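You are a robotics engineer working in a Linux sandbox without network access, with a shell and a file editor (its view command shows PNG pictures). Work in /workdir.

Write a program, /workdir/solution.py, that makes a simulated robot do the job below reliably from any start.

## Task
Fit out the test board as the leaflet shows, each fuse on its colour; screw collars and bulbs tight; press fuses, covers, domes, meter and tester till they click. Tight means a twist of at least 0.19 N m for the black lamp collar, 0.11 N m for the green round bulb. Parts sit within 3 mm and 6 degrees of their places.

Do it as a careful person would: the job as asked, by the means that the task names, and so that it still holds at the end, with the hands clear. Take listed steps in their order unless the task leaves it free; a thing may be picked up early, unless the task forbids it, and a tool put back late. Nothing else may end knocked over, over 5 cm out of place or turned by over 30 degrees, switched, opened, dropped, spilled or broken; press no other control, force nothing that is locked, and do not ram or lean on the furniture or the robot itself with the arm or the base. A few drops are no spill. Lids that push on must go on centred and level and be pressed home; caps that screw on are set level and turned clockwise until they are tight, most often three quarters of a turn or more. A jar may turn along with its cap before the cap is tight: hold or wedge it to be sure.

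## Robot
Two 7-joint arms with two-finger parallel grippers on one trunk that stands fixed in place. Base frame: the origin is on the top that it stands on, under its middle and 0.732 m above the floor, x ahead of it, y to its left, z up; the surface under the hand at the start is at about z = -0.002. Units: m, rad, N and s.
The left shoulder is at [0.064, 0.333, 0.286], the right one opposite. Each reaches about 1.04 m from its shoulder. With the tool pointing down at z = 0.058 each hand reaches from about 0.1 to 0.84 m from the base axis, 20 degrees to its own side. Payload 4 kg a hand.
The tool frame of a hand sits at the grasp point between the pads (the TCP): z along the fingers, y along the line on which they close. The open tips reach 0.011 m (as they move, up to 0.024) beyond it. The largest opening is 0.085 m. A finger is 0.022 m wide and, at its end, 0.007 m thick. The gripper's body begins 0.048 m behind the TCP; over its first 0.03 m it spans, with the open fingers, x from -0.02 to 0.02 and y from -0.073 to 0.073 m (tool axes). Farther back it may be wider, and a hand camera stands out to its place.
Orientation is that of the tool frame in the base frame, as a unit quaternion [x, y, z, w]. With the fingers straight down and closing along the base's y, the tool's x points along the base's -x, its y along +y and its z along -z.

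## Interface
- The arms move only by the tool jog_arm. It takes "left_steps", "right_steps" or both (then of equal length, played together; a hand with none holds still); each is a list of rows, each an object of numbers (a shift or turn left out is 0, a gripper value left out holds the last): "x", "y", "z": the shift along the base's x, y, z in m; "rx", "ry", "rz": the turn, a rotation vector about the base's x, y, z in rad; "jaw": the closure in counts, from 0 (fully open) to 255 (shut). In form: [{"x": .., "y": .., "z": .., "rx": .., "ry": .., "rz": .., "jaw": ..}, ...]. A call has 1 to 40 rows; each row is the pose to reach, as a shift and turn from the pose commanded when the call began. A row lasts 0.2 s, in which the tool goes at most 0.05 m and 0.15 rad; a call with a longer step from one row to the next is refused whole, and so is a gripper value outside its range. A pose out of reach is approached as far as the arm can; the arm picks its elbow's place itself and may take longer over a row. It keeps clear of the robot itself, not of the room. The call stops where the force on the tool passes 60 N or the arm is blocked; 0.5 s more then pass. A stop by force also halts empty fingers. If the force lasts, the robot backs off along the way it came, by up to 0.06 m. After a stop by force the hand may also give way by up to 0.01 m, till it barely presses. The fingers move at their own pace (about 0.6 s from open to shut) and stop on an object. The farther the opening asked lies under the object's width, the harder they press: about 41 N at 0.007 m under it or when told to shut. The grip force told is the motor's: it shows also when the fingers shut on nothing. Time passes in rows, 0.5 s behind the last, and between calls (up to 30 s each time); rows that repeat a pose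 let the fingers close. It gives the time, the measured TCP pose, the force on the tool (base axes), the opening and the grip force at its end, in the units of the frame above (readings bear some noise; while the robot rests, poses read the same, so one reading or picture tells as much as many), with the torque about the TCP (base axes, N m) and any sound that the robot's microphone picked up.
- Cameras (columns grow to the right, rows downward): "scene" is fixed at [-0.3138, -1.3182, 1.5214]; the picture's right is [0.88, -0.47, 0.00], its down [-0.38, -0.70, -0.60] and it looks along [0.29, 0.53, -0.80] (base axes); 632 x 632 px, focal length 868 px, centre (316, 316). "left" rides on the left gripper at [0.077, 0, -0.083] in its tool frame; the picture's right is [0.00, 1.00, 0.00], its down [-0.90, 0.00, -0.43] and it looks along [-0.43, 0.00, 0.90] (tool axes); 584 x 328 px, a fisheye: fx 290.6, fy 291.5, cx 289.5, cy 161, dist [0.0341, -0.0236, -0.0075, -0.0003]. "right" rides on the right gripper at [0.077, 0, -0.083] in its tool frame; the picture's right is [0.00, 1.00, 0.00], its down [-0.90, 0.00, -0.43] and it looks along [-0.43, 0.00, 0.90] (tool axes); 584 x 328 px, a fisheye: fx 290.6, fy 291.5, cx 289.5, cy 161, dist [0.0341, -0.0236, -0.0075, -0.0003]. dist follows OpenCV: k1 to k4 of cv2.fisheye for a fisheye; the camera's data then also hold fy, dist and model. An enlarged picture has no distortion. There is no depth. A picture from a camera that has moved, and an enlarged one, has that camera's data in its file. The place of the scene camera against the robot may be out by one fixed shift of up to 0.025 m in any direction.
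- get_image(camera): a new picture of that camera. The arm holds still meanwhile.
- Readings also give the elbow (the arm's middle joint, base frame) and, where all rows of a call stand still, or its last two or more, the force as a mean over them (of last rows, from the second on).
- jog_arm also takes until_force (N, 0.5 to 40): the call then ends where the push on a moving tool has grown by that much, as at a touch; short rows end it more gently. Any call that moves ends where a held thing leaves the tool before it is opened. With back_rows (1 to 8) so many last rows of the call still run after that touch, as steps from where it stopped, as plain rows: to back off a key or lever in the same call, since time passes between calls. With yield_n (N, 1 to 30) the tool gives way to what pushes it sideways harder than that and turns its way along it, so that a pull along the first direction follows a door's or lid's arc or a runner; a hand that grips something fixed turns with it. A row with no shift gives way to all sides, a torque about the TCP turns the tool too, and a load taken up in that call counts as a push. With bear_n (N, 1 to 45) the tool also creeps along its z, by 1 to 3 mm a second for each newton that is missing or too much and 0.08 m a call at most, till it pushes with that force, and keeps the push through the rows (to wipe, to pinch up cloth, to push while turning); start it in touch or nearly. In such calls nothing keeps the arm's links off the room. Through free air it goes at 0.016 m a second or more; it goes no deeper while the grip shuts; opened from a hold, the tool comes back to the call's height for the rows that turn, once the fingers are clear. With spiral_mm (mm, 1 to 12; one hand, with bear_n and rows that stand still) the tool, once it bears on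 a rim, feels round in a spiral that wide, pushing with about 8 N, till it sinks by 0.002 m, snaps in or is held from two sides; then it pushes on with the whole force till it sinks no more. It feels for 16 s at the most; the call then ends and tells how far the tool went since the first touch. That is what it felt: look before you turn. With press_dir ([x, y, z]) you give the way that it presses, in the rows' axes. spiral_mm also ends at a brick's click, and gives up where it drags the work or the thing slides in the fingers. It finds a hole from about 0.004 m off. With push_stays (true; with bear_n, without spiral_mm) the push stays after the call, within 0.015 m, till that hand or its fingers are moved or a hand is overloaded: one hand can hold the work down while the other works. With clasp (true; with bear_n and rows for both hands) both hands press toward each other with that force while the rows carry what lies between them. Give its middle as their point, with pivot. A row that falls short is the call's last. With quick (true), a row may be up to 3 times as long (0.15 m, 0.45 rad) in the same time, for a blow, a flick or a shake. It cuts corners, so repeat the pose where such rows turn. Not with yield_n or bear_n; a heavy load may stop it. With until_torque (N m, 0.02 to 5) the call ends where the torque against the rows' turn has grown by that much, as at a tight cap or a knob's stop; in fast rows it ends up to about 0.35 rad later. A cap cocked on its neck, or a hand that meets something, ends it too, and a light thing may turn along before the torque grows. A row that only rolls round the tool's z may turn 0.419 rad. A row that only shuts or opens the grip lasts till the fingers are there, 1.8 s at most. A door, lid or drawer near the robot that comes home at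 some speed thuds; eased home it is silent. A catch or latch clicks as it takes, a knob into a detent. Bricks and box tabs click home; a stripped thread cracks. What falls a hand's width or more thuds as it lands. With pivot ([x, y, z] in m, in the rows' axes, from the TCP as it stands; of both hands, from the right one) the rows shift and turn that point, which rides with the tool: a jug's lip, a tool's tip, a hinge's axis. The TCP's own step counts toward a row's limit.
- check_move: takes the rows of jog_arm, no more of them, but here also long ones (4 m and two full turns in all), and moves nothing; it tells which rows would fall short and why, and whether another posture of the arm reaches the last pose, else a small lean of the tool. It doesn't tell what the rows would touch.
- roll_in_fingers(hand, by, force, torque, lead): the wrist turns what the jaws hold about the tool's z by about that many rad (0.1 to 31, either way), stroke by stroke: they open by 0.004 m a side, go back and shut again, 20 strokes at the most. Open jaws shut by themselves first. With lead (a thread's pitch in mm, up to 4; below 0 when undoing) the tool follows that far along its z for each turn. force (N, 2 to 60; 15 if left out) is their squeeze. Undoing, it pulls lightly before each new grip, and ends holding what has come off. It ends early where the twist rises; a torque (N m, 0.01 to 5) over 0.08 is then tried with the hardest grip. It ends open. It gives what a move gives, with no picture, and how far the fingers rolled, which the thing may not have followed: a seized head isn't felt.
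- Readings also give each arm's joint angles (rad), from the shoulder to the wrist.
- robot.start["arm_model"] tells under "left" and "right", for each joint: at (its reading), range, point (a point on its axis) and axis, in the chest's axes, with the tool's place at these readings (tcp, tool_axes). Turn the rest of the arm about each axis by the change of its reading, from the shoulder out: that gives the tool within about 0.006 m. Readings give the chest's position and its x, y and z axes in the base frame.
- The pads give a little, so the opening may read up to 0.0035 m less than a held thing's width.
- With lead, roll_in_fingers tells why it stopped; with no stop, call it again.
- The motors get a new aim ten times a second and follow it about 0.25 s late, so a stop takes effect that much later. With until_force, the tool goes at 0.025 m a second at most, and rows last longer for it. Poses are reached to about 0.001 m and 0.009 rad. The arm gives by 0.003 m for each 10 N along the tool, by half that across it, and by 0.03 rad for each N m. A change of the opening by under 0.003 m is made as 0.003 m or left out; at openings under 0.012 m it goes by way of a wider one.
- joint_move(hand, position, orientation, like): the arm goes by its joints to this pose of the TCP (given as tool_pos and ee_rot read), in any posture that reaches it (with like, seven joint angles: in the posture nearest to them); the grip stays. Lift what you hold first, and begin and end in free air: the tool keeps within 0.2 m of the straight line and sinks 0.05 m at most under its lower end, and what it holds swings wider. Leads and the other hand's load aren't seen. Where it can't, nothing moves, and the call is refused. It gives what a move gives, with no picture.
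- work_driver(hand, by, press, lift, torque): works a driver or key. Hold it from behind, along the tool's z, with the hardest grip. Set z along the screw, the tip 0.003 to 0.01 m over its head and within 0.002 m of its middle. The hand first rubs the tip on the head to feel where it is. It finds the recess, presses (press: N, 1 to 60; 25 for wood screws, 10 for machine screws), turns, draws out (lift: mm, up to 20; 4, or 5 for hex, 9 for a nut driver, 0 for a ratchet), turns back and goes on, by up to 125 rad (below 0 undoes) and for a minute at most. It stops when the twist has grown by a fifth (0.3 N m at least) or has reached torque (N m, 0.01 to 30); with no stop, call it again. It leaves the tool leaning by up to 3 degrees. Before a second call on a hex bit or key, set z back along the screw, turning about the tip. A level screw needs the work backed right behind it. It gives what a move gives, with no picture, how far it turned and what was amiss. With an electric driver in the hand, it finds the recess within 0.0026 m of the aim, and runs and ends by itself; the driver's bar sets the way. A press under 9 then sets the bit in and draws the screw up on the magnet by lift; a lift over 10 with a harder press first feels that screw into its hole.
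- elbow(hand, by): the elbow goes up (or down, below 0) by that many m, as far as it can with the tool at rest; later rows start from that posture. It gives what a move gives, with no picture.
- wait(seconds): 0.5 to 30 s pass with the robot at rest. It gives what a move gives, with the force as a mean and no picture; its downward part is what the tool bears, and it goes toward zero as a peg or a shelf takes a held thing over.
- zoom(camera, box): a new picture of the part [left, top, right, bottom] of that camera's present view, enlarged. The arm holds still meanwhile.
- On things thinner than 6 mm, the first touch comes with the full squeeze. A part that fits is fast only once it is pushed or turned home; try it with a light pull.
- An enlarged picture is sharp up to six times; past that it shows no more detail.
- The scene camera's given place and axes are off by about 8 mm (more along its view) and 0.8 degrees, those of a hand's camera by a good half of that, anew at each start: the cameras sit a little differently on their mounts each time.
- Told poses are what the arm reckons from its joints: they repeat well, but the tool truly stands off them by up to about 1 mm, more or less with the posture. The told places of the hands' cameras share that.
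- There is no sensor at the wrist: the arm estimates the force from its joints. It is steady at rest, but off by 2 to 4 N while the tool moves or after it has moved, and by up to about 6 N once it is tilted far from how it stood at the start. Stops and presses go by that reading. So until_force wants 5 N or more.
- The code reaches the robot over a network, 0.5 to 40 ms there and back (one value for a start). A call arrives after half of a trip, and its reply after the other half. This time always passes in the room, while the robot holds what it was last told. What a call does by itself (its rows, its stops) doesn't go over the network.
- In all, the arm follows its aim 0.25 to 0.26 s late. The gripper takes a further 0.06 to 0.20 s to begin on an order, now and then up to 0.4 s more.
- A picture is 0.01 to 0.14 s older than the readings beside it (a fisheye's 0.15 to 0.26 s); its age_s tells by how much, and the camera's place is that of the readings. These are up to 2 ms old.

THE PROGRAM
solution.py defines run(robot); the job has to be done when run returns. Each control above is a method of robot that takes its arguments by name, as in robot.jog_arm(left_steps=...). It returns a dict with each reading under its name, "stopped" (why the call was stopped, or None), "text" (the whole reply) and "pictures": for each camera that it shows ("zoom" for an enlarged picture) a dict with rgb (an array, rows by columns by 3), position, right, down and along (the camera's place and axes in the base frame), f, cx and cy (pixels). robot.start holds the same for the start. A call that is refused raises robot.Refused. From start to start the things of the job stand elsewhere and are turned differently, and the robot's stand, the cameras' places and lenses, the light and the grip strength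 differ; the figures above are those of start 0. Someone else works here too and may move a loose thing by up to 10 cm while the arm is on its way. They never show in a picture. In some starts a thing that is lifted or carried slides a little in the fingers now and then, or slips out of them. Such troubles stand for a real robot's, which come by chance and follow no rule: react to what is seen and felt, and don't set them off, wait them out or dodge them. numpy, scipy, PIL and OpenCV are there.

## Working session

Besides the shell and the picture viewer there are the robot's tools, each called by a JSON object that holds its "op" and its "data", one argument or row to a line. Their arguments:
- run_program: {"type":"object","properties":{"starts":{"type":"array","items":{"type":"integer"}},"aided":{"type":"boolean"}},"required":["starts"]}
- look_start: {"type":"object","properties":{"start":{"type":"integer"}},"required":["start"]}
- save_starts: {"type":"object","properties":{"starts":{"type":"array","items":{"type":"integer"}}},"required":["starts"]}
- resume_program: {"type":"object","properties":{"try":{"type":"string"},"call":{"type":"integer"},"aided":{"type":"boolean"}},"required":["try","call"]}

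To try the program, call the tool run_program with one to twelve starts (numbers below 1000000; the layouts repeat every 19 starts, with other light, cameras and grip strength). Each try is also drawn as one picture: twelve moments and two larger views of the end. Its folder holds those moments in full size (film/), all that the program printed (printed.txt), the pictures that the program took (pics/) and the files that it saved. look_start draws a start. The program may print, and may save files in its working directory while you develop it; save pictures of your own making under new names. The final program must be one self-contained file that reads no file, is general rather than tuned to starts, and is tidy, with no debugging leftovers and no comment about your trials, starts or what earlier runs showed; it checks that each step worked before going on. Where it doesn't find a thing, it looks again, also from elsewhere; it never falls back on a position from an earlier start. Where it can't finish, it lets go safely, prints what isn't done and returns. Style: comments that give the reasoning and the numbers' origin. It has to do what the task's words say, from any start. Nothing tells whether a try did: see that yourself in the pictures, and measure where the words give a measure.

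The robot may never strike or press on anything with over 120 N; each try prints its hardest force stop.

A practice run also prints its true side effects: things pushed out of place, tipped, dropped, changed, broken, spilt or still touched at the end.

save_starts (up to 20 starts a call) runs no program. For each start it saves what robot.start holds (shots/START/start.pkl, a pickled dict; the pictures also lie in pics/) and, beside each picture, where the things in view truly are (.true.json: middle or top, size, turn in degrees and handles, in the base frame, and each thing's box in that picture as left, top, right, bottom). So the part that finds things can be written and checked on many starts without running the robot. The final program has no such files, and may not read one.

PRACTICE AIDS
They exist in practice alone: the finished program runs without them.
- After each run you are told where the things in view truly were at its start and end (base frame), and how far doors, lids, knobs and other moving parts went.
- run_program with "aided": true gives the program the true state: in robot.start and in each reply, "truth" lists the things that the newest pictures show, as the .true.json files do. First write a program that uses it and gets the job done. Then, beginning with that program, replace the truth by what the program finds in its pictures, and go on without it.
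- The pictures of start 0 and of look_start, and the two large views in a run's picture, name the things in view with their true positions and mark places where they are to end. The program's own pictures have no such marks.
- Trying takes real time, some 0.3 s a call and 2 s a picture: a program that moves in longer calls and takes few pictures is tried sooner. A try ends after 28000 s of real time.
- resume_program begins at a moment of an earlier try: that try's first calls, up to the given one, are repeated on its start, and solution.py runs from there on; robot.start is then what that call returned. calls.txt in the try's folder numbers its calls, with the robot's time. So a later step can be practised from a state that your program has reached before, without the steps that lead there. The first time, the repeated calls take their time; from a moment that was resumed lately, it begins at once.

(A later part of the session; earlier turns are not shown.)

{"op": "run_program", "data": {
  "starts": [213,214,215,216,217,218,219,220,221,222,223,224]
}}

```text
start 213: the program ran to its end; ended at 1144 s after 527 calls; force stops 0; side effects: none; picture: runs/036_start213/film.png
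truly, at the start (base frame, m): porcelain tumbler switch middle [0.544, 0.317, 0.014], turned -158.0 degrees; porcelain lamp holder middle [0.542, -0.497, 0.009], turned 91.0 degrees; porcelain tumbler switch middle [0.471, 0.079, 0.014], turned -83.0 degrees; porcelain lamp holder middle [0.44, -0.49, 0.009], turned -54.0 degrees; red cartridge fuse middle [0.39, 0.36, 0.004], turned 146.0 degrees; yellow cartridge fuse middle [0.465, 0.148, 0.004], turned 107.0 degrees; blue cartridge fuse middle [0.208, 0.212, 0.004], turned -14.0 degrees; porcelain fuse cover middle [0.235, 0.107, 0.009], turned -136.0 degrees; porcelain fuse cover middle [0.307, 0.198, 0.009], turned 73.0 degrees; porcelain fuse cover middle [0.015, 0.153, 0.009], turned 132.0 degrees; brown switch dome middle [0.455, 0.236, 0.006], turned -97.0 degrees; brown switch dome middle [0.43, -0.633, 0.006], turned -149.0 degrees; square volt meter middle [0.537, -0.286, 0.01], turned 147.0 degrees; orange socket tester middle [0.16, -0.405, 0.015], turned -61.0 degrees; black lamp collar middle [0.485, -0.182, 0.008], turned -39.0 degrees; black lamp collar middle [0.528, -0.644, 0.008], turned -61.0 degrees
truly, at the end (base frame, m): porcelain tumbler switch middle [0.319, -0.293, 0.038], turned 105.0 degrees; porcelain lamp holder middle [0.421, -0.267, 0.033], turned 114.0 degrees; porcelain tumbler switch middle [0.299, -0.208, 0.038], turned -76.0 degrees; porcelain lamp holder middle [0.4, -0.183, 0.033], turned -5.0 degrees; red cartridge fuse middle [0.25, -0.012, 0.03], turned 104.0 degrees; yellow cartridge fuse middle [0.264, -0.069, 0.03], turned 104.0 degrees; blue cartridge fuse middle [0.278, -0.125, 0.03], turned -76.0 degrees; porcelain fuse cover middle [0.25, -0.012, 0.033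], turned -76.0 degrees; porcelain fuse cover middle [0.264, -0.069, 0.033], turned 104.0 degrees; porcelain fuse cover middle [0.278, -0.125, 0.033], turned 104.0 degrees; brown switch dome middle [0.299, -0.208, 0.03], turned -139.0 degrees; brown switch dome middle [0.319, -0.292, 0.03], turned -134.0 degrees; square volt meter middle [0.354, -0.002, 0.028], turned -76.0 degrees; orange socket tester middle [0.375, -0.084, 0.037], turned -76.0 degrees; black lamp collar middle [0.4, -0.183, 0.032], turned -30.0 degrees; black lamp collar middle [0.42, -0.267, 0.032], turned -19.0 degrees
Trying again: a move was cut short: stopped in row 4 (left hand): the held thing left the tool; the commanded pose is now the measured one
Trying again: this cover belongs on another fuse
Trying again: this cover belongs on another fuse
The board is fitted out.

start 214: the program ran to its end; ended at 1113 s after 501 calls; force stops 0; side effects: none; picture: runs/036_start214/film.png
truly, at the start (base frame, m): porcelain tumbler switch middle [0.551, 0.163, 0.012], turned 2.0 degrees; porcelain lamp holder middle [0.244, -0.341, 0.007], turned -27.0 degrees; porcelain tumbler switch middle [0.535, 0.293, 0.012], turned 52.0 degrees; porcelain lamp holder middle [0.264, -0.465, 0.007], turned 94.0 degrees; red cartridge fuse middle [0.454, 0.389, 0.003], turned 56.0 degrees; yellow cartridge fuse middle [0.292, 0.47, 0.003], turned -175.0 degrees; blue cartridge fuse middle [0.186, 0.195, 0.003], turned 143.0 degrees; porcelain fuse cover middle [0.352, 0.406, 0.008], turned -30.0 degrees; porcelain fuse cover middle [0.176, 0.337, 0.008], turned -31.0 degrees; porcelain fuse cover middle [0.631, 0.389, 0.008], turned 100.0 degrees; brown switch dome middle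 [0.574, 0.49, 0.005], turned 53.0 degrees; brown switch dome middle [0.363, -0.301, 0.005], turned 149.0 degrees; square volt meter middle [0.508, 0.093, 0.008], turned 87.0 degrees; orange socket tester middle [0.183, -0.039, 0.014], turned -92.0 degrees; black lamp collar middle [0.525, -0.404, 0.007], turned -151.0 degrees; black lamp collar middle [0.132, -0.139, 0.007], turned -107.0 degrees
truly, at the end (base frame, m): porcelain tumbler switch middle [0.282, 0.015, 0.036], turned 77.0 degrees; porcelain lamp holder middle [0.384, -0.008, 0.031], turned 1.0 degrees; porcelain tumbler switch middle [0.264, -0.069, 0.036], turned 78.0 degrees; porcelain lamp holder middle [0.365, -0.093, 0.031], turned 155.0 degrees; red cartridge fuse middle [0.328, 0.212, 0.029], turned -103.0 degrees; yellow cartridge fuse middle [0.315, 0.155, 0.029], turned 77.0 degrees; blue cartridge fuse middle [0.302, 0.099, 0.029], turned 77.0 degrees; porcelain fuse cover middle [0.327, 0.212, 0.032], turned -103.0 degrees; porcelain fuse cover middle [0.314, 0.155, 0.032], turned 77.0 degrees; porcelain fuse cover middle [0.302, 0.099, 0.032], turned 77.0 degrees; brown switch dome middle [0.283, 0.015, 0.029], turned -43.0 degrees; brown switch dome middle [0.264, -0.069, 0.029], turned -180.0 degrees; square volt meter middle [0.425, 0.174, 0.026], turned -103.0 degrees; orange socket tester middle [0.407, 0.091, 0.035], turned -103.0 degrees; black lamp collar middle [0.384, -0.008, 0.031], turned -32.0 degrees; black lamp collar middle [0.365, -0.092, 0.031], turned -88.0 degrees
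Trying again: the red fuse is not where it was
Trying again: this cover belongs on another fuse
Trying again: this cover belongs on another fuse
The board is fitted out.

start 215: the program ran to its end; ended at 1076 s after 496 calls; force stops 0; side effects: none; picture: runs/036_start215/film.png
truly, at the start (base frame, m): porcelain tumbler switch middle [0.187, -0.142, 0.015], turned 68.0 degrees; porcelain lamp holder middle [0.606, -0.533, 0.01], turned 11.0 degrees; porcelain tumbler switch middle [0.248, 0.017, 0.015], turned -60.0 degrees; porcelain lamp holder middle [0.562, -0.634, 0.01], turned 120.0 degrees; red cartridge fuse middle [0.062, -0.08, 0.006], turned 109.0 degrees; yellow cartridge fuse middle [0.408, 0.217, 0.006], turned 4.0 degrees; blue cartridge fuse middle [0.463, 0.033, 0.006], turned 103.0 degrees; porcelain fuse cover middle [0.636, 0.11, 0.011], turned 79.0 degrees; porcelain fuse cover middle [0.284, 0.127, 0.011], turned 168.0 degrees; porcelain fuse cover middle [0.237, 0.259, 0.011], turned -74.0 degrees; brown switch dome middle [0.515, 0.229, 0.008], turned -88.0 degrees; brown switch dome middle [0.166, -0.496, 0.008], turned 153.0 degrees; square volt meter middle [0.513, 0.119, 0.011], turned 123.0 degrees; orange socket tester middle [0.257, -0.651, 0.017], turned 102.0 degrees; black lamp collar middle [0.388, -0.666, 0.01], turned 104.0 degrees; black lamp collar middle [0.588, -0.44, 0.01], turned -145.0 degrees
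truly, at the end (base frame, m): porcelain tumbler switch middle [0.337, -0.355, 0.039], turned 99.0 degrees; porcelain lamp holder middle [0.425, -0.254, 0.034], turned 30.0 degrees; porcelain tumbler switch middle [0.323, -0.27, 0.039], turned -80.0 degrees; porcelain lamp holder middle [0.438, -0.339, 0.034], turned 142.0 degrees; yellow cartridge fuse middle [0.299, -0.128, 0.032], turned -81.0 degrees; blue cartridge fuse middle [0.309, -0.185, 0.032], turned -80.0 degrees; porcelain fuse cover middle [0.29, -0.071, 0.035], turned 99.0 degrees; porcelain fuse cover middle [0.299, -0.128, 0.035], turned -81.0 degrees; porcelain fuse cover middle [0.308, -0.186, 0.035], turned -81.0 degrees; brown switch dome middle [0.322, -0.271, 0.032], turned -119.0 degrees; brown switch dome middle [0.336, -0.355, 0.032], turned -152.0 degrees; square volt meter middle [0.395, -0.069, 0.029], turned -81.0 degrees; orange socket tester middle [0.409, -0.153, 0.038], turned -81.0 degrees; black lamp collar middle [0.439, -0.339, 0.034], turned 135.0 degrees; black lamp collar middle [0.425, -0.254, 0.034], turned -123.0 degrees; green round bulb middle [0.425, -0.254, 0.062], turned 26.0 degrees
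Trying again: a move was cut short: stopped in row 5 (right hand): the held thing left the tool; the commanded pose is now the measured one
Trying again: this cover belongs on another fuse
Trying again: this cover belongs on another fuse
The board is fitted out.

start 216: the program ran to its end; ended at 1062 s after 484 calls; force stops 0; side effects: none; picture: runs/036_start216/film.png
truly, at the start (base frame, m): porcelain tumbler switch middle [0.467, 0.412, 0.012], turned -59.0 degrees; porcelain lamp holder middle [0.546, -0.603, 0.007], turned -5.0 degrees; porcelain tumbler switch middle [0.558, 0.109, 0.012], turned -127.0 degrees; porcelain lamp holder middle [0.133, -0.225, 0.007], turned -93.0 degrees; red cartridge fuse middle [0.169, 0.253, 0.003], turned -38.0 degrees; yellow cartridge fuse middle [0.34, 0.188, 0.003], turned -74.0 degrees; blue cartridge fuse middle [0.18, 0.181, 0.003], turned 118.0 degrees; porcelain fuse cover middle [0.556, 0.336, 0.008], turned -142.0 degrees; porcelain fuse cover middle [0.551, 0.236, 0.008], turned 31.0 degrees; porcelain fuse cover middle [0.449, 0.204, 0.008], turned 10.0 degrees; brown switch dome middle [0.302, 0.332, 0.005], turned -73.0 degrees; brown switch dome middle [0.616, -0.511, 0.005], turned -106.0 degrees; square volt meter middle [0.4, 0.305, 0.008], turned 157.0 degrees; orange socket tester middle [0.492, -0.466, 0.014], turned -151.0 degrees; black lamp collar middle [0.503, -0.157, 0.007], turned 164.0 degrees; black lamp collar middle [0.42, -0.468, 0.007], turned -85.0 degrees
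truly, at the end (base frame, m): porcelain tumbler switch middle [0.271, -0.152, 0.036], turned -86.0 degrees; porcelain lamp holder middle [0.375, -0.143, 0.031], turned 54.0 degrees; porcelain tumbler switch middle [0.278, -0.238, 0.036], turned -84.0 degrees; porcelain lamp holder middle [0.382, -0.229, 0.031], turned -77.0 degrees; red cartridge fuse middle [0.255, 0.05, 0.029], turned 95.0 degrees; yellow cartridge fuse middle [0.259, -0.008, 0.029], turned -85.0 degrees; blue cartridge fuse middle [0.264, -0.066, 0.029], turned 95.0 degrees; porcelain fuse cover middle [0.254, 0.05, 0.032], turned -85.0 degrees; porcelain fuse cover middle [0.259, -0.008, 0.032], turned -85.0 degrees; porcelain fuse cover middle [0.264, -0.066, 0.032], turned -85.0 degrees; brown switch dome middle [0.278, -0.237, 0.029], turned -177.0 degrees; brown switch dome middle [0.271, -0.152, 0.029], turned -24.0 degrees; square volt meter middle [0.359, 0.043, 0.027], turned -85.0 degrees; orange socket tester middle [0.367, -0.042, 0.036], turned -85.0 degrees; black lamp collar middle [0.374, -0.143, 0.031], turned 151.0 degrees; black lamp collar middle [0.381, -0.229, 0.031], turned -85.0 degrees
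The board is fitted out.

start 217: the program ran to its end; ended at 1204 s after 591 calls; force stops 0; side effects: none; picture: runs/036_start217/film.png
truly, at the start (base frame, m): porcelain tumbler switch middle [0.546, -0.071, 0.02], turned -24.0 degrees; porcelain lamp holder middle [0.21, -0.839, 0.015], turned 110.0 degrees; porcelain tumbler switch middle [0.457, -0.034, 0.02], turned 65.0 degrees; porcelain lamp holder middle [0.429, -0.648, 0.015], turned 72.0 degrees; red cartridge fuse middle [0.441, 0.186, 0.01], turned -44.0 degrees; yellow cartridge fuse middle [0.119, -0.086, 0.01], turned 177.0 degrees; blue cartridge fuse middle [0.162, 0.026, 0.01], turned 161.0 degrees; porcelain fuse cover middle [0.681, -0.056, 0.015], turned 55.0 degrees; porcelain fuse cover middle [0.538, 0.152, 0.015], turned 122.0 degrees; porcelain fuse cover middle [0.341, 0.06, 0.015], turned -38.0 degrees; brown switch dome middle [0.197, 0.119, 0.012], turned 178.0 degrees; brown switch dome middle [0.25, -0.747, 0.012], turned -107.0 degrees; square volt meter middle [0.496, -0.275, 0.016], turned -95.0 degrees; orange socket tester middle [0.272, -0.507, 0.022], turned 175.0 degrees; black lamp collar middle [0.526, -0.722, 0.014], turned 10.0 degrees; black lamp collar middle [0.257, -0.649, 0.014], turned -26.0 degrees
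truly, at the end (base frame, m): porcelain tumbler switch middle [0.285, -0.342, 0.044], turned -93.0 degrees; porcelain lamp holder middle [0.383, -0.432, 0.039], turned 164.0 degrees; porcelain tumbler switch middle [0.28, -0.427, 0.044], turned 88.0 degrees; porcelain lamp holder middle [0.388, -0.347, 0.039], turned 104.0 degrees; red cartridge fuse middle [0.295, -0.139, 0.036], turned -93.0 degrees; yellow cartridge fuse middle [0.292, -0.197, 0.036], turned 87.0 degrees; blue cartridge fuse middle [0.289, -0.255, 0.036], turned 87.0 degrees; porcelain fuse cover middle [0.295, -0.139, 0.039], turned -93.0 degrees; porcelain fuse cover middle [0.292, -0.197, 0.039], turned 87.0 degrees; porcelain fuse cover middle [0.289, -0.255, 0.039], turned 87.0 degrees; brown switch dome middle [0.284, -0.341, 0.036], turned 57.0 degrees; brown switch dome middle [0.28, -0.427, 0.036], turned -110.0 degrees; square volt meter middle [0.398, -0.16, 0.034], turned -93.0 degrees; orange socket tester middle [0.394, -0.245, 0.043], turned -93.0 degrees; black lamp collar middle [0.388, -0.347, 0.038], turned 21.0 degrees; black lamp collar middle [0.384, -0.432, 0.038], turned 13.0 degrees
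Trying again: a move was cut short: stopped in row 5 (right hand): the held thing left the tool; the commanded pose is now the measured one
Trying again: this cover belongs on another fuse
Trying again: this cover belongs on another fuse
Trying again: this cover belongs on another fuse
Trying again: the fuse cover does not go in
The board is fitted out.

start 218: the program ran to its end; ended at 1119 s after 523 calls; force stops 0; side effects: none; picture: runs/036_start218/film.png
truly, at the start (base frame, m): porcelain tumbler switch middle [0.45, 0.197, 0.013], turned -63.0 degrees; porcelain lamp holder middle [0.423, -0.636, 0.008], turned 103.0 degrees; porcelain tumbler switch middle [0.507, 0.356, 0.013], turned 133.0 degrees; porcelain lamp holder middle [0.462, -0.337, 0.008], turned 5.0 degrees; red cartridge fuse middle [0.087, -0.016, 0.004], turned 29.0 degrees; yellow cartridge fuse middle [0.207, 0.159, 0.004], turned -27.0 degrees; blue cartridge fuse middle [0.342, 0.376, 0.004], turned -88.0 degrees; porcelain fuse cover middle [0.505, 0.066, 0.009], turned 140.0 degrees; porcelain fuse cover middle [0.369, 0.24, 0.009], turned -16.0 degrees; porcelain fuse cover middle [0.28, 0.148, 0.009], turned 138.0 degrees; brown switch dome middle [0.26, 0.276, 0.006], turned 35.0 degrees; brown switch dome middle [0.228, -0.579, 0.006], turned -90.0 degrees; square volt meter middle [0.588, 0.176, 0.009], turned 19.0 degrees; orange socket tester middle [0.059, -0.568, 0.015], turned 138.0 degrees; black lamp collar middle [0.455, -0.195, 0.008], turned -111.0 degrees; black lamp collar middle [0.549, -0.531, 0.008], turned -146.0 degrees
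truly, at the end (base frame, m): porcelain tumbler switch middle [0.275, -0.17, 0.037], turned -95.0 degrees; porcelain lamp holder middle [0.373, -0.262, 0.032], turned 156.0 degrees; porcelain tumbler switch middle [0.27, -0.256, 0.037], turned 86.0 degrees; porcelain lamp holder middle [0.379, -0.176, 0.032], turned -3.0 degrees; red cartridge fuse middle [0.29, 0.032, 0.03], turned 86.0 degrees; yellow cartridge fuse middle [0.285, -0.025, 0.03], turned -94.0 degrees; blue cartridge fuse middle [0.282, -0.083, 0.03], turned -94.0 degrees; porcelain fuse cover middle [0.289, 0.033, 0.033], turned 86.0 degrees; porcelain fuse cover middle [0.285, -0.025, 0.033], turned -94.0 degrees; porcelain fuse cover middle [0.281, -0.083, 0.033], turned 86.0 degrees; brown switch dome middle [0.275, -0.169, 0.03], turned 21.0 degrees; brown switch dome middle [0.269, -0.255, 0.03], turned 8.0 degrees; square volt meter middle [0.392, 0.01, 0.027], turned -94.0 degrees; orange socket tester middle [0.386, -0.074, 0.037], turned -94.0 degrees; black lamp collar middle [0.379, -0.176, 0.032], turned -100.0 degrees; black lamp collar middle [0.373, -0.262, 0.032], turned -92.0 degrees
Trying again: this cover belongs on another fuse
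Trying again: this cover belongs on another fuse
Trying again: this cover belongs on another fuse
Trying again: the lamp holder is not where it was
The board is fitted out.

start 219: the program ran to its end; ended at 1360 s after 642 calls; force stops 0; side effects: none; picture: runs/036_start219/film.png
truly, at the start (base frame, m): porcelain tumbler switch middle [0.551, -0.218, 0.01], turned 150.0 degrees; porcelain lamp holder middle [-0.028, -0.687, 0.005], turned 57.0 degrees; porcelain tumbler switch middle [0.041, -0.146, 0.01], turned -142.0 degrees; porcelain lamp holder middle [0.241, -0.946, 0.005], turned 137.0 degrees; red cartridge fuse middle [0.019, -0.22, 0.001], turned -155.0 degrees; yellow cartridge fuse middle [0.056, -0.444, 0.001], turned 22.0 degrees; blue cartridge fuse middle [0.109, -0.074, 0.001], turned -141.0 degrees; porcelain fuse cover middle [0.411, -0.108, 0.006], turned 153.0 degrees; porcelain fuse cover middle [0.548, -0.088, 0.006], turned -36.0 degrees; porcelain fuse cover middle [0.246, -0.106, 0.006], turned 81.0 degrees; brown switch dome middle [0.433, 0.003, 0.003], turned 8.0 degrees; brown switch dome middle [-0.005, -0.561, 0.003], turned -177.0 degrees; square volt meter middle [0.369, -0.203, 0.006], turned 128.0 degrees; orange socket tester middle [0.038, -0.969, 0.012], turned 97.0 degrees; black lamp collar middle [0.306, -0.856, 0.005], turned 179.0 degrees; black lamp collar middle [0.381, -0.543, 0.005], turned 81.0 degrees
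truly, at the end (base frame, m): porcelain tumbler switch middle [0.169, -0.593, 0.034], turned 81.0 degrees; porcelain lamp holder middle [0.272, -0.608, 0.029], turned 103.0 degrees; porcelain tumbler switch middle [0.181, -0.508, 0.034], turned 82.0 degrees; porcelain lamp holder middle [0.285, -0.523, 0.029], turned 164.0 degrees; red cartridge fuse middle [0.212, -0.308, 0.027], turned 81.0 degrees; yellow cartridge fuse middle [0.202, -0.365, 0.027], turned 81.0 degrees; blue cartridge fuse middle [0.194, -0.422, 0.027], turned 81.0 degrees; porcelain fuse cover middle [0.212, -0.308, 0.03], turned -99.0 degrees; porcelain fuse cover middle [0.203, -0.365, 0.03], turned 81.0 degrees; porcelain fuse cover middle [0.194, -0.422, 0.03], turned -99.0 degrees; brown switch dome middle [0.169, -0.592, 0.027], turned -102.0 degrees; brown switch dome middle [0.182, -0.507, 0.027], turned -157.0 degrees; square volt meter middle [0.312, -0.338, 0.024], turned -99.0 degrees; orange socket tester middle [0.3, -0.422, 0.034], turned -99.0 degrees; black lamp collar middle [0.285, -0.523, 0.029], turned -161.0 degrees; black lamp collar middle [0.272, -0.608, 0.029], turned 52.0 degrees
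Trying again: the red fuse is not where it was
Trying again: the red fuse does not sit as it should
Trying again: a move was cut short: stopped in row 5 (left hand): the held thing left the tool; the commanded pose is now the measured one
Trying again: this cover belongs on another fuse
Trying again: this cover belongs on another fuse
Trying again: this cover belongs on another fuse
The board is fitted out.

start 220: the program ran to its end; ended at 1179 s after 544 calls; force stops 0; side effects: none; picture: runs/036_start220/film.png
truly, at the start (base frame, m): porcelain tumbler switch middle [0.695, 0.259, 0.017], turned 137.0 degrees; porcelain lamp holder middle [0.457, -0.491, 0.012], turned -78.0 degrees; porcelain tumbler switch middle [0.23, 0.135, 0.017], turned 110.0 degrees; porcelain lamp holder middle [0.54, -0.419, 0.012], turned 16.0 degrees; red cartridge fuse middle [0.16, 0.353, 0.008], turned -145.0 degrees; yellow cartridge fuse middle [0.157, -0.127, 0.008], turned -48.0 degrees; blue cartridge fuse middle [0.141, 0.257, 0.008], turned 119.0 degrees; porcelain fuse cover middle [0.502, 0.085, 0.013], turned -170.0 degrees; porcelain fuse cover middle [0.307, 0.107, 0.013], turned -174.0 degrees; porcelain fuse cover middle [0.306, 0.24, 0.013], turned -51.0 degrees; brown switch dome middle [0.49, 0.26, 0.01], turned -68.0 degrees; brown switch dome middle [0.246, -0.524, 0.01], turned 82.0 degrees; square volt meter middle [0.487, -0.072, 0.013], turned 88.0 degrees; orange socket tester middle [0.523, -0.607, 0.019], turned -108.0 degrees; black lamp collar middle [0.134, -0.528, 0.012], turned -107.0 degrees; black lamp collar middle [0.441, -0.608, 0.012], turned -57.0 degrees
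truly, at the end (base frame, m): porcelain tumbler switch middle [0.301, -0.271, 0.041], turned -90.0 degrees; porcelain lamp holder middle [0.404, -0.183, 0.036], turned -26.0 degrees; porcelain tumbler switch middle [0.3, -0.186, 0.041], turned 89.0 degrees; porcelain lamp holder middle [0.405, -0.27, 0.036], turned 70.0 degrees; red cartridge fuse middle [0.298, 0.017, 0.034], turned -90.0 degrees; yellow cartridge fuse middle [0.3, -0.041, 0.034], turned 90.0 degrees; blue cartridge fuse middle [0.3, -0.099, 0.034], turned -90.0 degrees; porcelain fuse cover middle [0.298, 0.017, 0.037], turned -89.0 degrees; porcelain fuse cover middle [0.299, -0.041, 0.037], turned -90.0 degrees; porcelain fuse cover middle [0.299, -0.099, 0.037], turned -89.0 degrees; brown switch dome middle [0.3, -0.185, 0.034], turned -129.0 degrees; brown switch dome middle [0.3, -0.271, 0.034], turned -169.0 degrees; square volt meter middle [0.403, 0.003, 0.032], turned -89.0 degrees; orange socket tester middle [0.404, -0.082, 0.04], turned -90.0 degrees; black lamp collar middle [0.405, -0.27, 0.036], turned -56.0 degrees; black lamp collar middle [0.404, -0.184, 0.036], turned 23.0 degrees
Trying again: the fuse cover is not where it was
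Trying again: this cover belongs on another fuse
Trying again: this cover belongs on another fuse
Trying again: this cover belongs on another fuse
The board is fitted out.

start 221: the program ran to its end; ended at 1101 s after 522 calls; force stops 0; side effects: none; picture: runs/036_start221/film.png
truly, at the start (base frame, m): porcelain tumbler switch middle [0.483, -0.097, 0.011], turned -134.0 degrees; porcelain lamp holder middle [0.157, -0.343, 0.006], turned -143.0 degrees; porcelain tumbler switch middle [0.597, 0.154, 0.011], turned 134.0 degrees; porcelain lamp holder middle [0.286, -0.503, 0.006], turned -4.0 degrees; red cartridge fuse middle [0.358, 0.132, 0.001], turned -88.0 degrees; yellow cartridge fuse middle [0.456, 0.105, 0.001], turned 121.0 degrees; blue cartridge fuse middle [0.163, -0.092, 0.001], turned -133.0 degrees; porcelain fuse cover middle [0.577, 0.074, 0.006], turned 114.0 degrees; porcelain fuse cover middle [0.162, 0.155, 0.006], turned 152.0 degrees; porcelain fuse cover middle [0.501, 0.371, 0.006], turned -133.0 degrees; brown switch dome middle [0.338, 0.233, 0.003], turned 108.0 degrees; brown switch dome middle [0.508, -0.656, 0.003], turned 70.0 degrees; square volt meter middle [0.501, -0.009, 0.007], turned 98.0 degrees; orange socket tester middle [0.19, -0.227, 0.012], turned -19.0 degrees; black lamp collar middle [0.479, -0.539, 0.005], turned -138.0 degrees; black lamp collar middle [0.162, -0.544, 0.005], turned 124.0 degrees
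truly, at the end (base frame, m): porcelain tumbler switch middle [0.283, -0.293, 0.035], turned -89.0 degrees; porcelain lamp holder middle [0.386, -0.291, 0.03], turned 51.0 degrees; porcelain tumbler switch middle [0.281, -0.208, 0.035], turned 91.0 degrees; porcelain lamp holder middle [0.384, -0.206, 0.03], turned 54.0 degrees; red cartridge fuse middle [0.277, -0.005, 0.027], turned -89.0 degrees; yellow cartridge fuse middle [0.278, -0.063, 0.027], turned 91.0 degrees; blue cartridge fuse middle [0.279, -0.121, 0.027], turned -89.0 degrees; porcelain fuse cover middle [0.277, -0.005, 0.03], turned 91.0 degrees; porcelain fuse cover middle [0.278, -0.063, 0.03], turned 91.0 degrees; porcelain fuse cover middle [0.279, -0.121, 0.03], turned 91.0 degrees; brown switch dome middle [0.282, -0.293, 0.027], turned 47.0 degrees; brown switch dome middle [0.281, -0.207, 0.027], turned 162.0 degrees; square volt meter middle [0.381, -0.018, 0.025], turned -89.0 degrees; orange socket tester middle [0.383, -0.103, 0.034], turned -89.0 degrees; black lamp collar middle [0.385, -0.205, 0.029], turned -88.0 degrees; black lamp collar middle [0.386, -0.291, 0.029], turned 159.0 degrees
Trying again: this cover belongs on another fuse
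Trying again: this cover belongs on another fuse
Trying again: this cover belongs on another fuse
The board is fitted out.

start 222: the program ran to its end; ended at 1067 s after 488 calls; force stops 0; side effects: none; picture: runs/036_start222/film.png
truly, at the start (base frame, m): porcelain tumbler switch middle [0.348, 0.116, 0.011], turned -169.0 degrees; porcelain lamp holder middle [0.094, -0.427, 0.006], turned 60.0 degrees; porcelain tumbler switch middle [0.376, 0.368, 0.011], turned -121.0 degrees; porcelain lamp holder middle [0.232, -0.486, 0.006], turned 41.0 degrees; red cartridge fuse middle [0.018, 0.139, 0.001], turned 79.0 degrees; yellow cartridge fuse middle [0.345, 0.203, 0.001], turned -157.0 degrees; blue cartridge fuse middle [0.488, 0.133, 0.001], turned 101.0 degrees; porcelain fuse cover middle [0.168, 0.211, 0.006], turned 3.0 degrees; porcelain fuse cover middle [0.257, 0.18, 0.006], turned -78.0 degrees; porcelain fuse cover middle [0.308, 0.299, 0.006], turned -17.0 degrees; brown switch dome middle [0.17, 0.342, 0.003], turned 152.0 degrees; brown switch dome middle [0.148, -0.54, 0.003], turned -136.0 degrees; square volt meter middle [0.24, 0.099, 0.007], turned -162.0 degrees; orange socket tester middle [0.429, -0.296, 0.012], turned -15.0 degrees; black lamp collar middle [0.443, -0.547, 0.005], turned 19.0 degrees; black lamp collar middle [0.578, -0.526, 0.005], turned 166.0 degrees
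truly, at the end (base frame, m): porcelain tumbler switch middle [0.237, -0.189, 0.035], turned 99.0 degrees; porcelain lamp holder middle [0.34, -0.173, 0.03], turned 143.0 degrees; porcelain tumbler switch middle [0.25, -0.274, 0.035], turned 99.0 degrees; porcelain lamp holder middle [0.353, -0.257, 0.03], turned 96.0 degrees; yellow cartridge fuse middle [0.214, -0.046, 0.027], turned -81.0 degrees; blue cartridge fuse middle [0.223, -0.104, 0.027], turned 99.0 degrees; porcelain fuse cover middle [0.205, 0.011, 0.03], turned 99.0 degrees; porcelain fuse cover middle [0.214, -0.046, 0.03], turned -81.0 degrees; porcelain fuse cover middle [0.223, -0.104, 0.03], turned -81.0 degrees; brown switch dome middle [0.25, -0.274, 0.027], turned 172.0 degrees; brown switch dome middle [0.236, -0.189, 0.027], turned 0.0 degrees; square volt meter middle [0.31, 0.012, 0.025], turned -81.0 degrees; orange socket tester middle [0.324, -0.072, 0.034], turned -81.0 degrees; black lamp collar middle [0.353, -0.257, 0.029], turned 58.0 degrees; black lamp collar middle [0.339, -0.172, 0.029], turned -157.0 degrees; green round bulb middle [0.353, -0.257, 0.057], turned 59.0 degrees
Trying again: the yellow fuse is not where it was
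Trying again: this cover belongs on another fuse
The board is fitted out.

start 223: the program ran to its end; ended at 1063 s after 482 calls; force stops 0; side effects: none; picture: runs/036_start223/film.png
truly, at the start (base frame, m): porcelain tumbler switch middle [0.503, -0.124, 0.015], turned -161.0 degrees; porcelain lamp holder middle [0.466, -0.191, 0.01], turned -85.0 degrees; porcelain tumbler switch middle [0.576, 0.292, 0.015], turned 71.0 degrees; porcelain lamp holder middle [0.497, -0.48, 0.01], turned -61.0 degrees; red cartridge fuse middle [0.492, 0.322, 0.006], turned -37.0 degrees; yellow cartridge fuse middle [0.124, 0.225, 0.006], turned 26.0 degrees; blue cartridge fuse middle [0.312, 0.417, 0.006], turned 127.0 degrees; porcelain fuse cover middle [0.669, 0.171, 0.011], turned -17.0 degrees; porcelain fuse cover middle [0.427, 0.393, 0.011], turned 76.0 degrees; porcelain fuse cover middle [0.238, 0.397, 0.011], turned -5.0 degrees; brown switch dome middle [0.497, 0.231, 0.008], turned 160.0 degrees; brown switch dome middle [0.186, -0.396, 0.008], turned -67.0 degrees; square volt meter middle [0.512, 0.003, 0.011], turned -144.0 degrees; orange socket tester middle [0.138, 0.007, 0.017], turned -125.0 degrees; black lamp collar middle [0.412, -0.461, 0.01], turned -17.0 degrees; black lamp collar middle [0.113, -0.078, 0.01], turned -142.0 degrees
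truly, at the end (base frame, m): porcelain tumbler switch middle [0.27, -0.121, 0.039], turned 79.0 degrees; porcelain lamp holder middle [0.39, -0.057, 0.034], turned -85.0 degrees; porcelain tumbler switch middle [0.287, -0.036, 0.039], turned -102.0 degrees; porcelain lamp holder middle [0.372, -0.14, 0.034], turned -15.0 degrees; red cartridge fuse middle [0.327, 0.162, 0.032], turned -101.0 degrees; yellow cartridge fuse middle [0.315, 0.105, 0.032], turned 79.0 degrees; blue cartridge fuse middle [0.305, 0.048, 0.032], turned 79.0 degrees; porcelain fuse cover middle [0.327, 0.162, 0.035], turned -102.0 degrees; porcelain fuse cover middle [0.316, 0.105, 0.035], turned 79.0 degrees; porcelain fuse cover middle [0.304, 0.048, 0.035], turned -101.0 degrees; brown switch dome middle [0.287, -0.036, 0.032], turned 97.0 degrees; brown switch dome middle [0.27, -0.12, 0.032], turned 179.0 degrees; square volt meter middle [0.426, 0.127, 0.03], turned -102.0 degrees; orange socket tester middle [0.41, 0.043, 0.039], turned -101.0 degrees; black lamp collar middle [0.389, -0.056, 0.034], turned 24.0 degrees; black lamp collar middle [0.372, -0.141, 0.034], turned 162.0 degrees
Trying again: this cover belongs on another fuse
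Trying again: this cover belongs on another fuse
Trying again: this cover belongs on another fuse
The board is fitted out.

start 224: the program ran to its end; ended at 1150 s after 540 calls; force stops 0; side effects: none; picture: runs/036_start224/film.png
truly, at the start (base frame, m): porcelain tumbler switch middle [0.115, -0.236, 0.012], turned 54.0 degrees; porcelain lamp holder middle [0.476, -0.654, 0.007], turned -66.0 degrees; porcelain tumbler switch middle [0.106, -0.068, 0.012], turned 110.0 degrees; porcelain lamp holder middle [0.41, -0.726, 0.007], turned -35.0 degrees; red cartridge fuse middle [0.17, 0.086, 0.003], turned -79.0 degrees; yellow cartridge fuse middle [0.441, -0.011, 0.003], turned -36.0 degrees; blue cartridge fuse middle [0.385, 0.114, 0.003], turned 50.0 degrees; porcelain fuse cover middle [0.102, 0.098, 0.008], turned 177.0 degrees; porcelain fuse cover middle [0.264, -0.005, 0.008], turned 71.0 degrees; porcelain fuse cover middle [0.36, 0.054, 0.008], turned -95.0 degrees; brown switch dome middle [0.514, -0.127, 0.005], turned -85.0 degrees; brown switch dome middle [0.482, -0.85, 0.005], turned -9.0 degrees; square volt meter middle [0.475, -0.29, 0.008], turned 176.0 degrees; orange socket tester middle [0.158, -0.434, 0.014], turned 115.0 degrees; black lamp collar middle [0.478, -0.374, 0.007], turned -63.0 degrees; black lamp collar middle [0.213, -0.754, 0.007], turned -115.0 degrees
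truly, at the end (base frame, m): porcelain tumbler switch middle [0.25, -0.417, 0.036], turned -95.0 degrees; porcelain lamp holder middle [0.355, -0.425, 0.031], turned -38.0 degrees; porcelain tumbler switch middle [0.244, -0.502, 0.036], turned -95.0 degrees; porcelain lamp holder middle [0.347, -0.51, 0.031], turned -27.0 degrees; red cartridge fuse middle [0.267, -0.215, 0.029], turned -94.0 degrees; yellow cartridge fuse middle [0.262, -0.272, 0.029], turned -94.0 degrees; blue cartridge fuse middle [0.258, -0.33, 0.029], turned 86.0 degrees; porcelain fuse cover middle [0.266, -0.214, 0.032], turned 85.0 degrees; porcelain fuse cover middle [0.261, -0.272, 0.032], turned 86.0 degrees; porcelain fuse cover middle [0.257, -0.33, 0.032], turned -95.0 degrees; brown switch dome middle [0.244, -0.502, 0.029], turned -164.0 degrees; brown switch dome middle [0.25, -0.416, 0.029], turned 56.0 degrees; square volt meter middle [0.368, -0.238, 0.027], turned -94.0 degrees; orange socket tester middle [0.362, -0.322, 0.036], turned -94.0 degrees; black lamp collar middle [0.347, -0.51, 0.031], turned -84.0 degrees; black lamp collar middle [0.354, -0.424, 0.031], turned -162.0 degrees
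Trying again: the yellow fuse is not where it was
Trying again: this cover belongs on another fuse
Trying again: a move was cut short: stopped in row 5 (right hand): the held thing left the tool; the commanded pose is now the measured one
Trying again: the bulb does not go in
The board is fitted out.
```

```bash
cd /workdir && ls && ls runs 2>/dev/null | tail -15; wc -l src/*.py; cat build.py
```

```text
brief.py
build.py
data.py
dev.py
exp
fake.py
lay.py
lib.py
log.txt
mont.py
off.py
pics
pics.py
replay.py
runs
seg.py
shots
solution.py
src
start0
sub.py
view
034_start211
034_start212
035_start209
036_start213
036_start214
036_start215
036_start216
036_start217
036_start218
036_start219
036_start220
036_start221
036_start222
036_start223
036_start224
   85 src/00_head.py
  140 src/10_shape.py
  136 src/15_things.py
  181 src/20_view.py
  123 src/30_body.py
  129 src/40_arm.py
  120 src/45_kinds.py
  192 src/50_world.py
   71 src/60_moves.py
  111 src/65_setup.py
  196 src/70_finding.py
  173 src/80_handling.py
  267 src/85_job.py
 1924 total
"""build.py [final | extra files]: src/*.py -> lib.py (and solution.py). `final` strips the trace()/checkpoint() statements."""
import ast,glob,sys
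src=''.join(open(f).read() for f in sorted(glob.glob('/workdir/src/*.py')))
open('/workdir/lib.py','w').write(src+"\ntrace=print\ndef checkpoint(*a): pass\n")
if sys.argv[1:]==['final']:
    lines=src.split('\n'); drop=set()
    for n in ast.walk(ast.parse(src)):
        if isinstance(n,ast.Expr) and isinstance(n.value,ast.Call) and getattr(n.value.func,'id','') in('trace','checkpoint'): drop|=set(range(n.lineno-1,n.end_lineno))
    open('/workdir/solution.py','w').write('\n'.join(l for i,l in enumerate(lines) if i not in drop).rstrip('\n')+'\n')
elif len(sys.argv)>1:
    open('/workdir/solution.py','w').write(src.rstrip('\n')+'\n'+''.join(open(f).read() for f in sys.argv[1:]))
```

```bash
cd /workdir && python3 brief.py '036*' 2>&1 | cut -c1-220 | head -120
```

```text
036_start213: H +cov94 +cov99 +cov91 +dom74 +col91 +swi87 +swi79 +fus79 +fus77 +fus79. H +met84 +tes83 +bul88 +bul85. +dom0. +col0. +hol0. +hol0
#119 cover L 0 0.02 0.25 to [-52 34.].. !a move was cut short: stopped in row 4 (left hand): held thing left to !NOTE lost cover [235.3 106.5  97.6] H.. +cov0
#133 cover L 0 0.03 0.25 to [-52 34.] z-0.14 !this cover belongs on another fuse
#161 cover L 0 1.15 0.02 to [-52 34.] z-0.05 !this cover belongs on another fuse
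#232 switch L 0 0.75 0.68 to [ -52 -138.] b68 z0.53
#274 dome R 0 0.71 0.33 to [ -52 -138.] z1.27 <snap@40>
#348 holder R 0 0.71 0.1 to [ 52 -52.] h66 z-0.52
#389 collar R 0 0.01 0.17 to [ 52 -52.] z3.42 roll12.758T
#408 collar R 0 0.01 0.17 to [ 52 -138.] b68 z3.94 roll12.322T
#426 bulb R 63 4.08 3.38 to [ 52 -52.] REF z6.02 roll9.617T
#461 bulb L 76 1.24 0.12 to None. +bul0
#485 bulb L 27 2.63 1.42 to [ 52 -138.].............. z6.87 roll9.407T !cpu 96 real 1427
036_start214: H +met94 +dom84 +cov98 +cov0. +swi89 +swi84 +fus75 +fus76 H +col78 +bul81 +bul76 +dom81 +col84 +hol98 +hol96 H +tes0. +cov0 +fus0
#66 red fuse L 0 0.07 0.15 to [-52 150.] s16 !red fuse is not where it was H...... +fus0
#139 cover L 0 0.09 0.17 to [-52 34.] z-0.6 !this cover belongs on another fuse
#158 cover L 0 0 0.17 to [-52 92.] z-0.66 !this cover belongs on another fuse
#254 dome L 0 0.01 0.36 to [-52 -52.]..... z1.58 <snap@22>
#331 holder L 0 0.0 0.01 to [ 52 -52.] h69 z-0.48
#368 collar R 0 0.3 0.16 to [ 52 -52.] z3.54 roll12.427T
#388 collar L 0 0.71 0.17 to [ 52 -138.] z4.13 roll12.252T b69
#411 bulb L 9 3.59 0.48 to [ 52 -52.] z6.52 roll9.285T
#445 bulb L 75 5.1 0.2 to None. +bul0
#464 bulb L 63 0.74 3.36 to [ 52 -138.] REF z6.35 roll9.111T !cpu 103 real 1401
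036_start215: H +met72 +cov98 +cov99 +cov98 +dom81 +swi91 +swi92 +fus84 +fus77 +fus83 H +tes8 +bul74 +bul75. +dom0. +col0. +hol0. +hol0. +col0
#57 blue fuse R 0 0.05 0.17 to [-52 34.] !a move was cut short: stopped in row 5 (right hand): held thing left t !NOTE lost blue fuse [463.5  32.9  94.1] H............ +fus0...
#112 red fuse L 9 4.38 0.59 to [-52 150.].. z6.46 <snap@30>
#145 cover L 0 0.11 0.24 to [-52 34.] z-0.3 !this cover belongs on another fuse
#173 cover L 0 1.15 0.03 to [-52 34.] z-0.89 !this cover belongs on another fuse
#201 cover R 0 1.76 0.12 to [-52 34.]..... z0.79 <snap@22>
#350 holder R 0 0.02 0.06 to [ 52 -52.] h68 z-0.11
#368 holder R 0 0.0 0.14 to [ 52 -138.] h64 h66 b69 z0.01
#385 collar R 0 0.13 0.16 to [ 52 -52.] z3.42 roll12.584T
#403 collar R 0 0.01 0.17 to [ 52 -138.] b67 z3.74 roll12.147T b65
#422 bulb R 27 3.11 1.6 to [ 52 -52.].. s68 z18.01 z7.44 b68 roll9.46T
#460 bulb R 45 3.36 2.4 to [ 52 -138.] REF b69 z5.98 b69 roll9.093T b66 !cpu 99 real 1409
036_start216: H +met0 +cov99 +dom71 +cov0 +cov97 +swi86 +swi8 +fus78 +fus84 +fus81.. H +tes87 +dom9. +bul0. +bul0. +hol0. +hol0. +col0. +col0
#178 switch L 0 0.08 0.61 to [-52 -52.]........ z0.28
#346 collar L 0 0.01 0.16 to [ 52 -52.] z3.36 roll12.06T
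#364 collar R 0 0.71 0.16 to [ 52 -138.] z12.41 z3.79 roll12.776T
#400 bulb R 54 1.21 2.85 to [ 52 -52.] z7.21 roll9.634T
#433 bulb R 78 3.52 0.29 to None. +bul0
#450 bulb R 63 0.78 3.31 to [ 52 -138.] z7.16 roll9.913T !cpu 88 real 1317
036_start217: H +met94 +dom61 +bul77 +cov98 +cov99 +cov99 +swi82 +swi82 +fus87 +fus7 H +col87 +dom77 +bul82 +hol93 +col85. +hol0. +tes85* H...... +fus0......
#84 red fuse R 0 0.24 0.33 to [-52 150.]..... z7.14 <snap@22>
#122 cover R 0 0.0 0.15 to [-52 34.] !a move was cut short: stopped in row 5 (right hand): held thing left t !NOTE lost cover [340.7  60.7 103.1] H +cov0.........
#138 cover R 0 0.22 0.15 to [-52 34.] z-0.03 !this cover belongs on another fuse
#158 cover R 0 0 0.17 to [-52 92.] z-0.33 !this cover belongs on another fuse
#177 cover R 0 0.02 0.15 to [-52 34.] z-0.22 !this cover belongs on another fuse
#205 cover R 0 0.18 1.37 to [-52 34.] z23.28 z23.73 z23.76 z23.79 z23.96 !cover does not go in
#242 cover R 154 1.52 3.52 to None.... +cov0
#266 cover R 36 2.89 3.79 to [-52 34.] REF z1.08 <snap@22>
#354 dome R 9 0.48 0.87 to [ -52 -138.] z1.62 <snap@40>
#380 meter R 0 0.03 0.06 to [ 52 135.] z1.44 <snap@40>
#444 holder R 0 0.22 0.13 to [ 52 -138.] h65 z-0.22
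#463 collar R 0 0.05 0.16 to [ 52 -52.] z4.1 roll12.322T
#481 collar R 0 0.0 0.16 to [ 52 -138.] b68 z4.68 roll12.689T b68
#499 bulb R 63 3.32 4.18 to [ 52 -52.] z6.91 roll9.756T
#534 bulb R 102 1.31 1.41 to None.... +bul0......
#555 bulb R 63 0.83 3.31 to [ 52 -138.] z6.58 roll9.285T !cpu 129 real 1589
036_start218: H +met82 +cov84 +dom82. +cov0 +cov95 +swi81 +swi78 +fus86 +fus86 H +col88 +tes83 +col86 +bul91 +dom61. +bul0. +hol0. +hol0 H +fus0
#61 blue fuse L 0 0.71 0.23 to [-52 34.]........ z7.4 <snap@22>
#132 cover L 0 0.15 0.22 to [-52 34.] z-0.6 !this cover belongs on another fuse
#154 cover L 0 0 0.25 to [-52 92.] z-0.25 !this cover belongs on another fuse
#173 cover L 0 0.16 0.22 to [-52 34.] z-0.09 !this cover belongs on another fuse
#236 switch L 0 0.02 0.63 to [ -52 -138.]..... z0.26
#350 holder R 0 0.01 0.0 to [ 52 -52.] s8 !holder is not where it was H. +hol0
#397 collar R 0 0.01 0.16 to [ 52 -52.] z3.77 roll12.584T
#416 collar R 0 0.64 0.16 to [ 52 -138.] z4.15 roll12.322T
#436 bulb R 63 0.8 3.34 to [ 52 -52.] REF z7.19 roll9.564T
#469 bulb R 76 3.76 0.11 to None. +bul0
#487 bulb R 63 0.79 3.31 to [ 52 -138.] z5.96 roll9.46T !cpu 94 real 1461
036_start219: H +met89 +cov99 +cov99 +dom79 +cov0 +swi92 +swi81 +fus85 H +tes84 +col87 +dom88 +bul81 +bul85 +hol88 +hol94.. H +fus0 +fus0 H. +col0
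#63 red fuse L 9 1.57 0.86 to [-52 150.] s3 !red fuse is not where it was H +fus0
#86 yellow fuse R 27 1.62 2.07 to [-52 92.]..... z9.13 <snap@22>
#107 red fuse R 36 3.25 3.01 to [-52 150.] z9.86 !red fuse does not sit as it should
#160 blue fuse L 45 4.72 3.18 to [-52 34.] !a move was cut short: stopped in row 5 (left hand): held thing left to !NOTE lost blue fuse [116  -67.7  83.1] H...... +fus0...
#210 cover L 0 0.85 0.23 to [-52 150.] z-0 !this cover belongs on another fuse
#233 cover L 0 0 0.16 to None. +cov0
#241 cover L 0 0.11 0.23 to [-52 150.] z0.1 !this cover belongs on another fuse
#260 cover L 0 0 0.65 to [-52 92.] z0.19 !this cover belongs on another fuse
#270 cover L 0 0 0.08 to None. +cov0...
#315 cover L 18 2.12 1.24 to [-52 34.].. z0.54 <snap@22>
#380 dome R 0 0.01 0.33 to [ -52 -138.].. z1.78 <snap@32>
#470 holder R 0 0.01 0.01 to [ 52 -52.] h65 z-0.41
#490 holder R 0 0.01 0.0 to [ 52 -138.] h68 b69 z-0.12
#508 collar R 0 0.01 0.16 to [ 52 -52.] z3.65 roll12.497T
#527 collar R 0 0.02 0.16 to [ 52 -138.] z4.4 roll12.584T b65
#545 bulb R 63 0.76 3.4 to [ 52 -52.] REF z18.16 z18.86 z17.9 z7 roll9.355T
#589 bulb R 76 2.36 0.2 to None. +bul0
#607 bulb R 63 0.86 3.34 to [ 52 -138.] REF z6.12 roll9.46T !cpu 127 real 1748
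036_start220: H +met82 +dom74 +cov97 +cov94 +swi75 +swi89 +fus75 +fus79. H +tes88 +bul85 +dom71 +bul83 +hol84 +col85 +hol93. +col0 +fus0 H +cov0
#134 cover R 0 0.05 0.19 to [-52 34.] s1 !cover is not where it was H. +cov0......
#151 cover L 0 0.11 0.22 to [-52 34.] z-0.42 !this cover belongs on another fuse
#171 cover L 0 0 0.26 to [-52 92.] z-0.16 !this cover belongs on another fuse
#190 cover L 0 0.09 0.22 to [-52 34.] z0.22 !this cover belongs on another fuse
#361 holder R 0 0.07 0.02 to [ 52 -52.] h68 z-0.28
#379 holder R 0 0.51 0.15 to [ 52 -138.] h66 b67 z-0.38
#397 collar R 0 0.02 0.17 to [ 52 -52.] z3.47 roll12.305T
#415 collar R 9 0.48 0.66 to [ 52 -138.] z3.41 roll12.776T
#443 bulb R 63 0.97 3.3 to [ 52 -138.] REF REF z6.12 roll9.634T
#479 bulb R 141 6.08 3.37 to None.......... +bul0
#503 bulb R 54 1.25 2.94 to [ 52 -52.] z6.29 roll9.634T !cpu 97 real 1451
036_start221: H +met97 +cov99 +cov99 +cov88 +dom68 +fus77 +swi82 +swi89 +fus81 +fus77 H +tes87 +col87 +dom91. +bul0. +bul77*. +hol0. +col0 +hol0
#112 cover R 0 0.03 0.19 to [-52 34.] z-0.36 !this cover belongs on another fuse
#131 cover R 0 0 0.25 to [-52 92.] z-0.43 !this cover belongs on another fuse
#150 cover R 0 0.03 0.19 to [-52 34.] z-0.25 !this cover belongs on another fuse
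#178 cover L 0 1.77 0.04 to [-52 34.]..... z1 <snap@22>
#287 meter R 0 0.07 0.25 to [ 52 135.] z1.23 <snap@40>
#357 holder L 18 1.9 1.17 to [ 52 -138.] REF REF z0.08
#382 collar R 0 0.71 0.17 to [ 52 -52.] z4.26 roll12.584T
#404 collar R 9 0.49 0.62 to [ 52 -138.] z4.03 roll12.584T
#432 bulb R 63 2.41 4.15 to [ 52 -52.] z6.73 roll9.46T
#465 bulb R 89 1.31 0.73 to None. +bul0
#485 bulb R 63 0.79 3.3 to [ 52 -138.] z5.93 roll9.983T !cpu 94 real 1387
036_start222: H +met86 +dom85 +cov92 +bul74 +cov99 +cov99 +swi82 +swi77 +fus81 +fus81 +fus74 H +col85 +tes87 +dom63. +bul0. +col0. +hol0 +hol0
#98 yellow fuse R 0 0.74 0.35 to [-52 92.] s1 !yellow fuse is not where it was H...... +fus0...
#152 cover L 0 0.57 0.25 to [-52 150.] z-0.74 !this cover belongs on another fuse
#226 switch L 0 0.02 0.71 to [ -52 -138.] b69 z0.7
#245 dome R 9 1.26 0.94 to [-52 -52.] z1.52 <snap@40>
#275 dome R 9 0.9 1.38 to [ -52 -138.]..... z1.78 <snap@40>
```

```bash
cd /workdir && ls runs/036_start213 runs/036_start213/film; python3 build.py final; wc solution.py; python3 -c "import solution; print('ok')"; grep -n "trace\|checkpoint\|pickle\|open(\|imwrite\|save" solution.py; awk 'length>170' solution.py | wc -l; awk '{ if (length>m) m=length } END {print m}' solution.py
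```

```text
runs/036_start213:
calls.pkl
calls.txt
film
film.png
log.txt
pics
printed.txt
snap.pkl
solution.py

runs/036_start213/film:
00_0s.png
01_45s.png
02_89s.png
03_125s.png
04_182s.png
05_254s.png
06_316s.png
07_435s.png
08_603s.png
09_776s.png
10_975s.png
11_1144s.png
 1904 12468 96367 solution.py
ok
0
123
```

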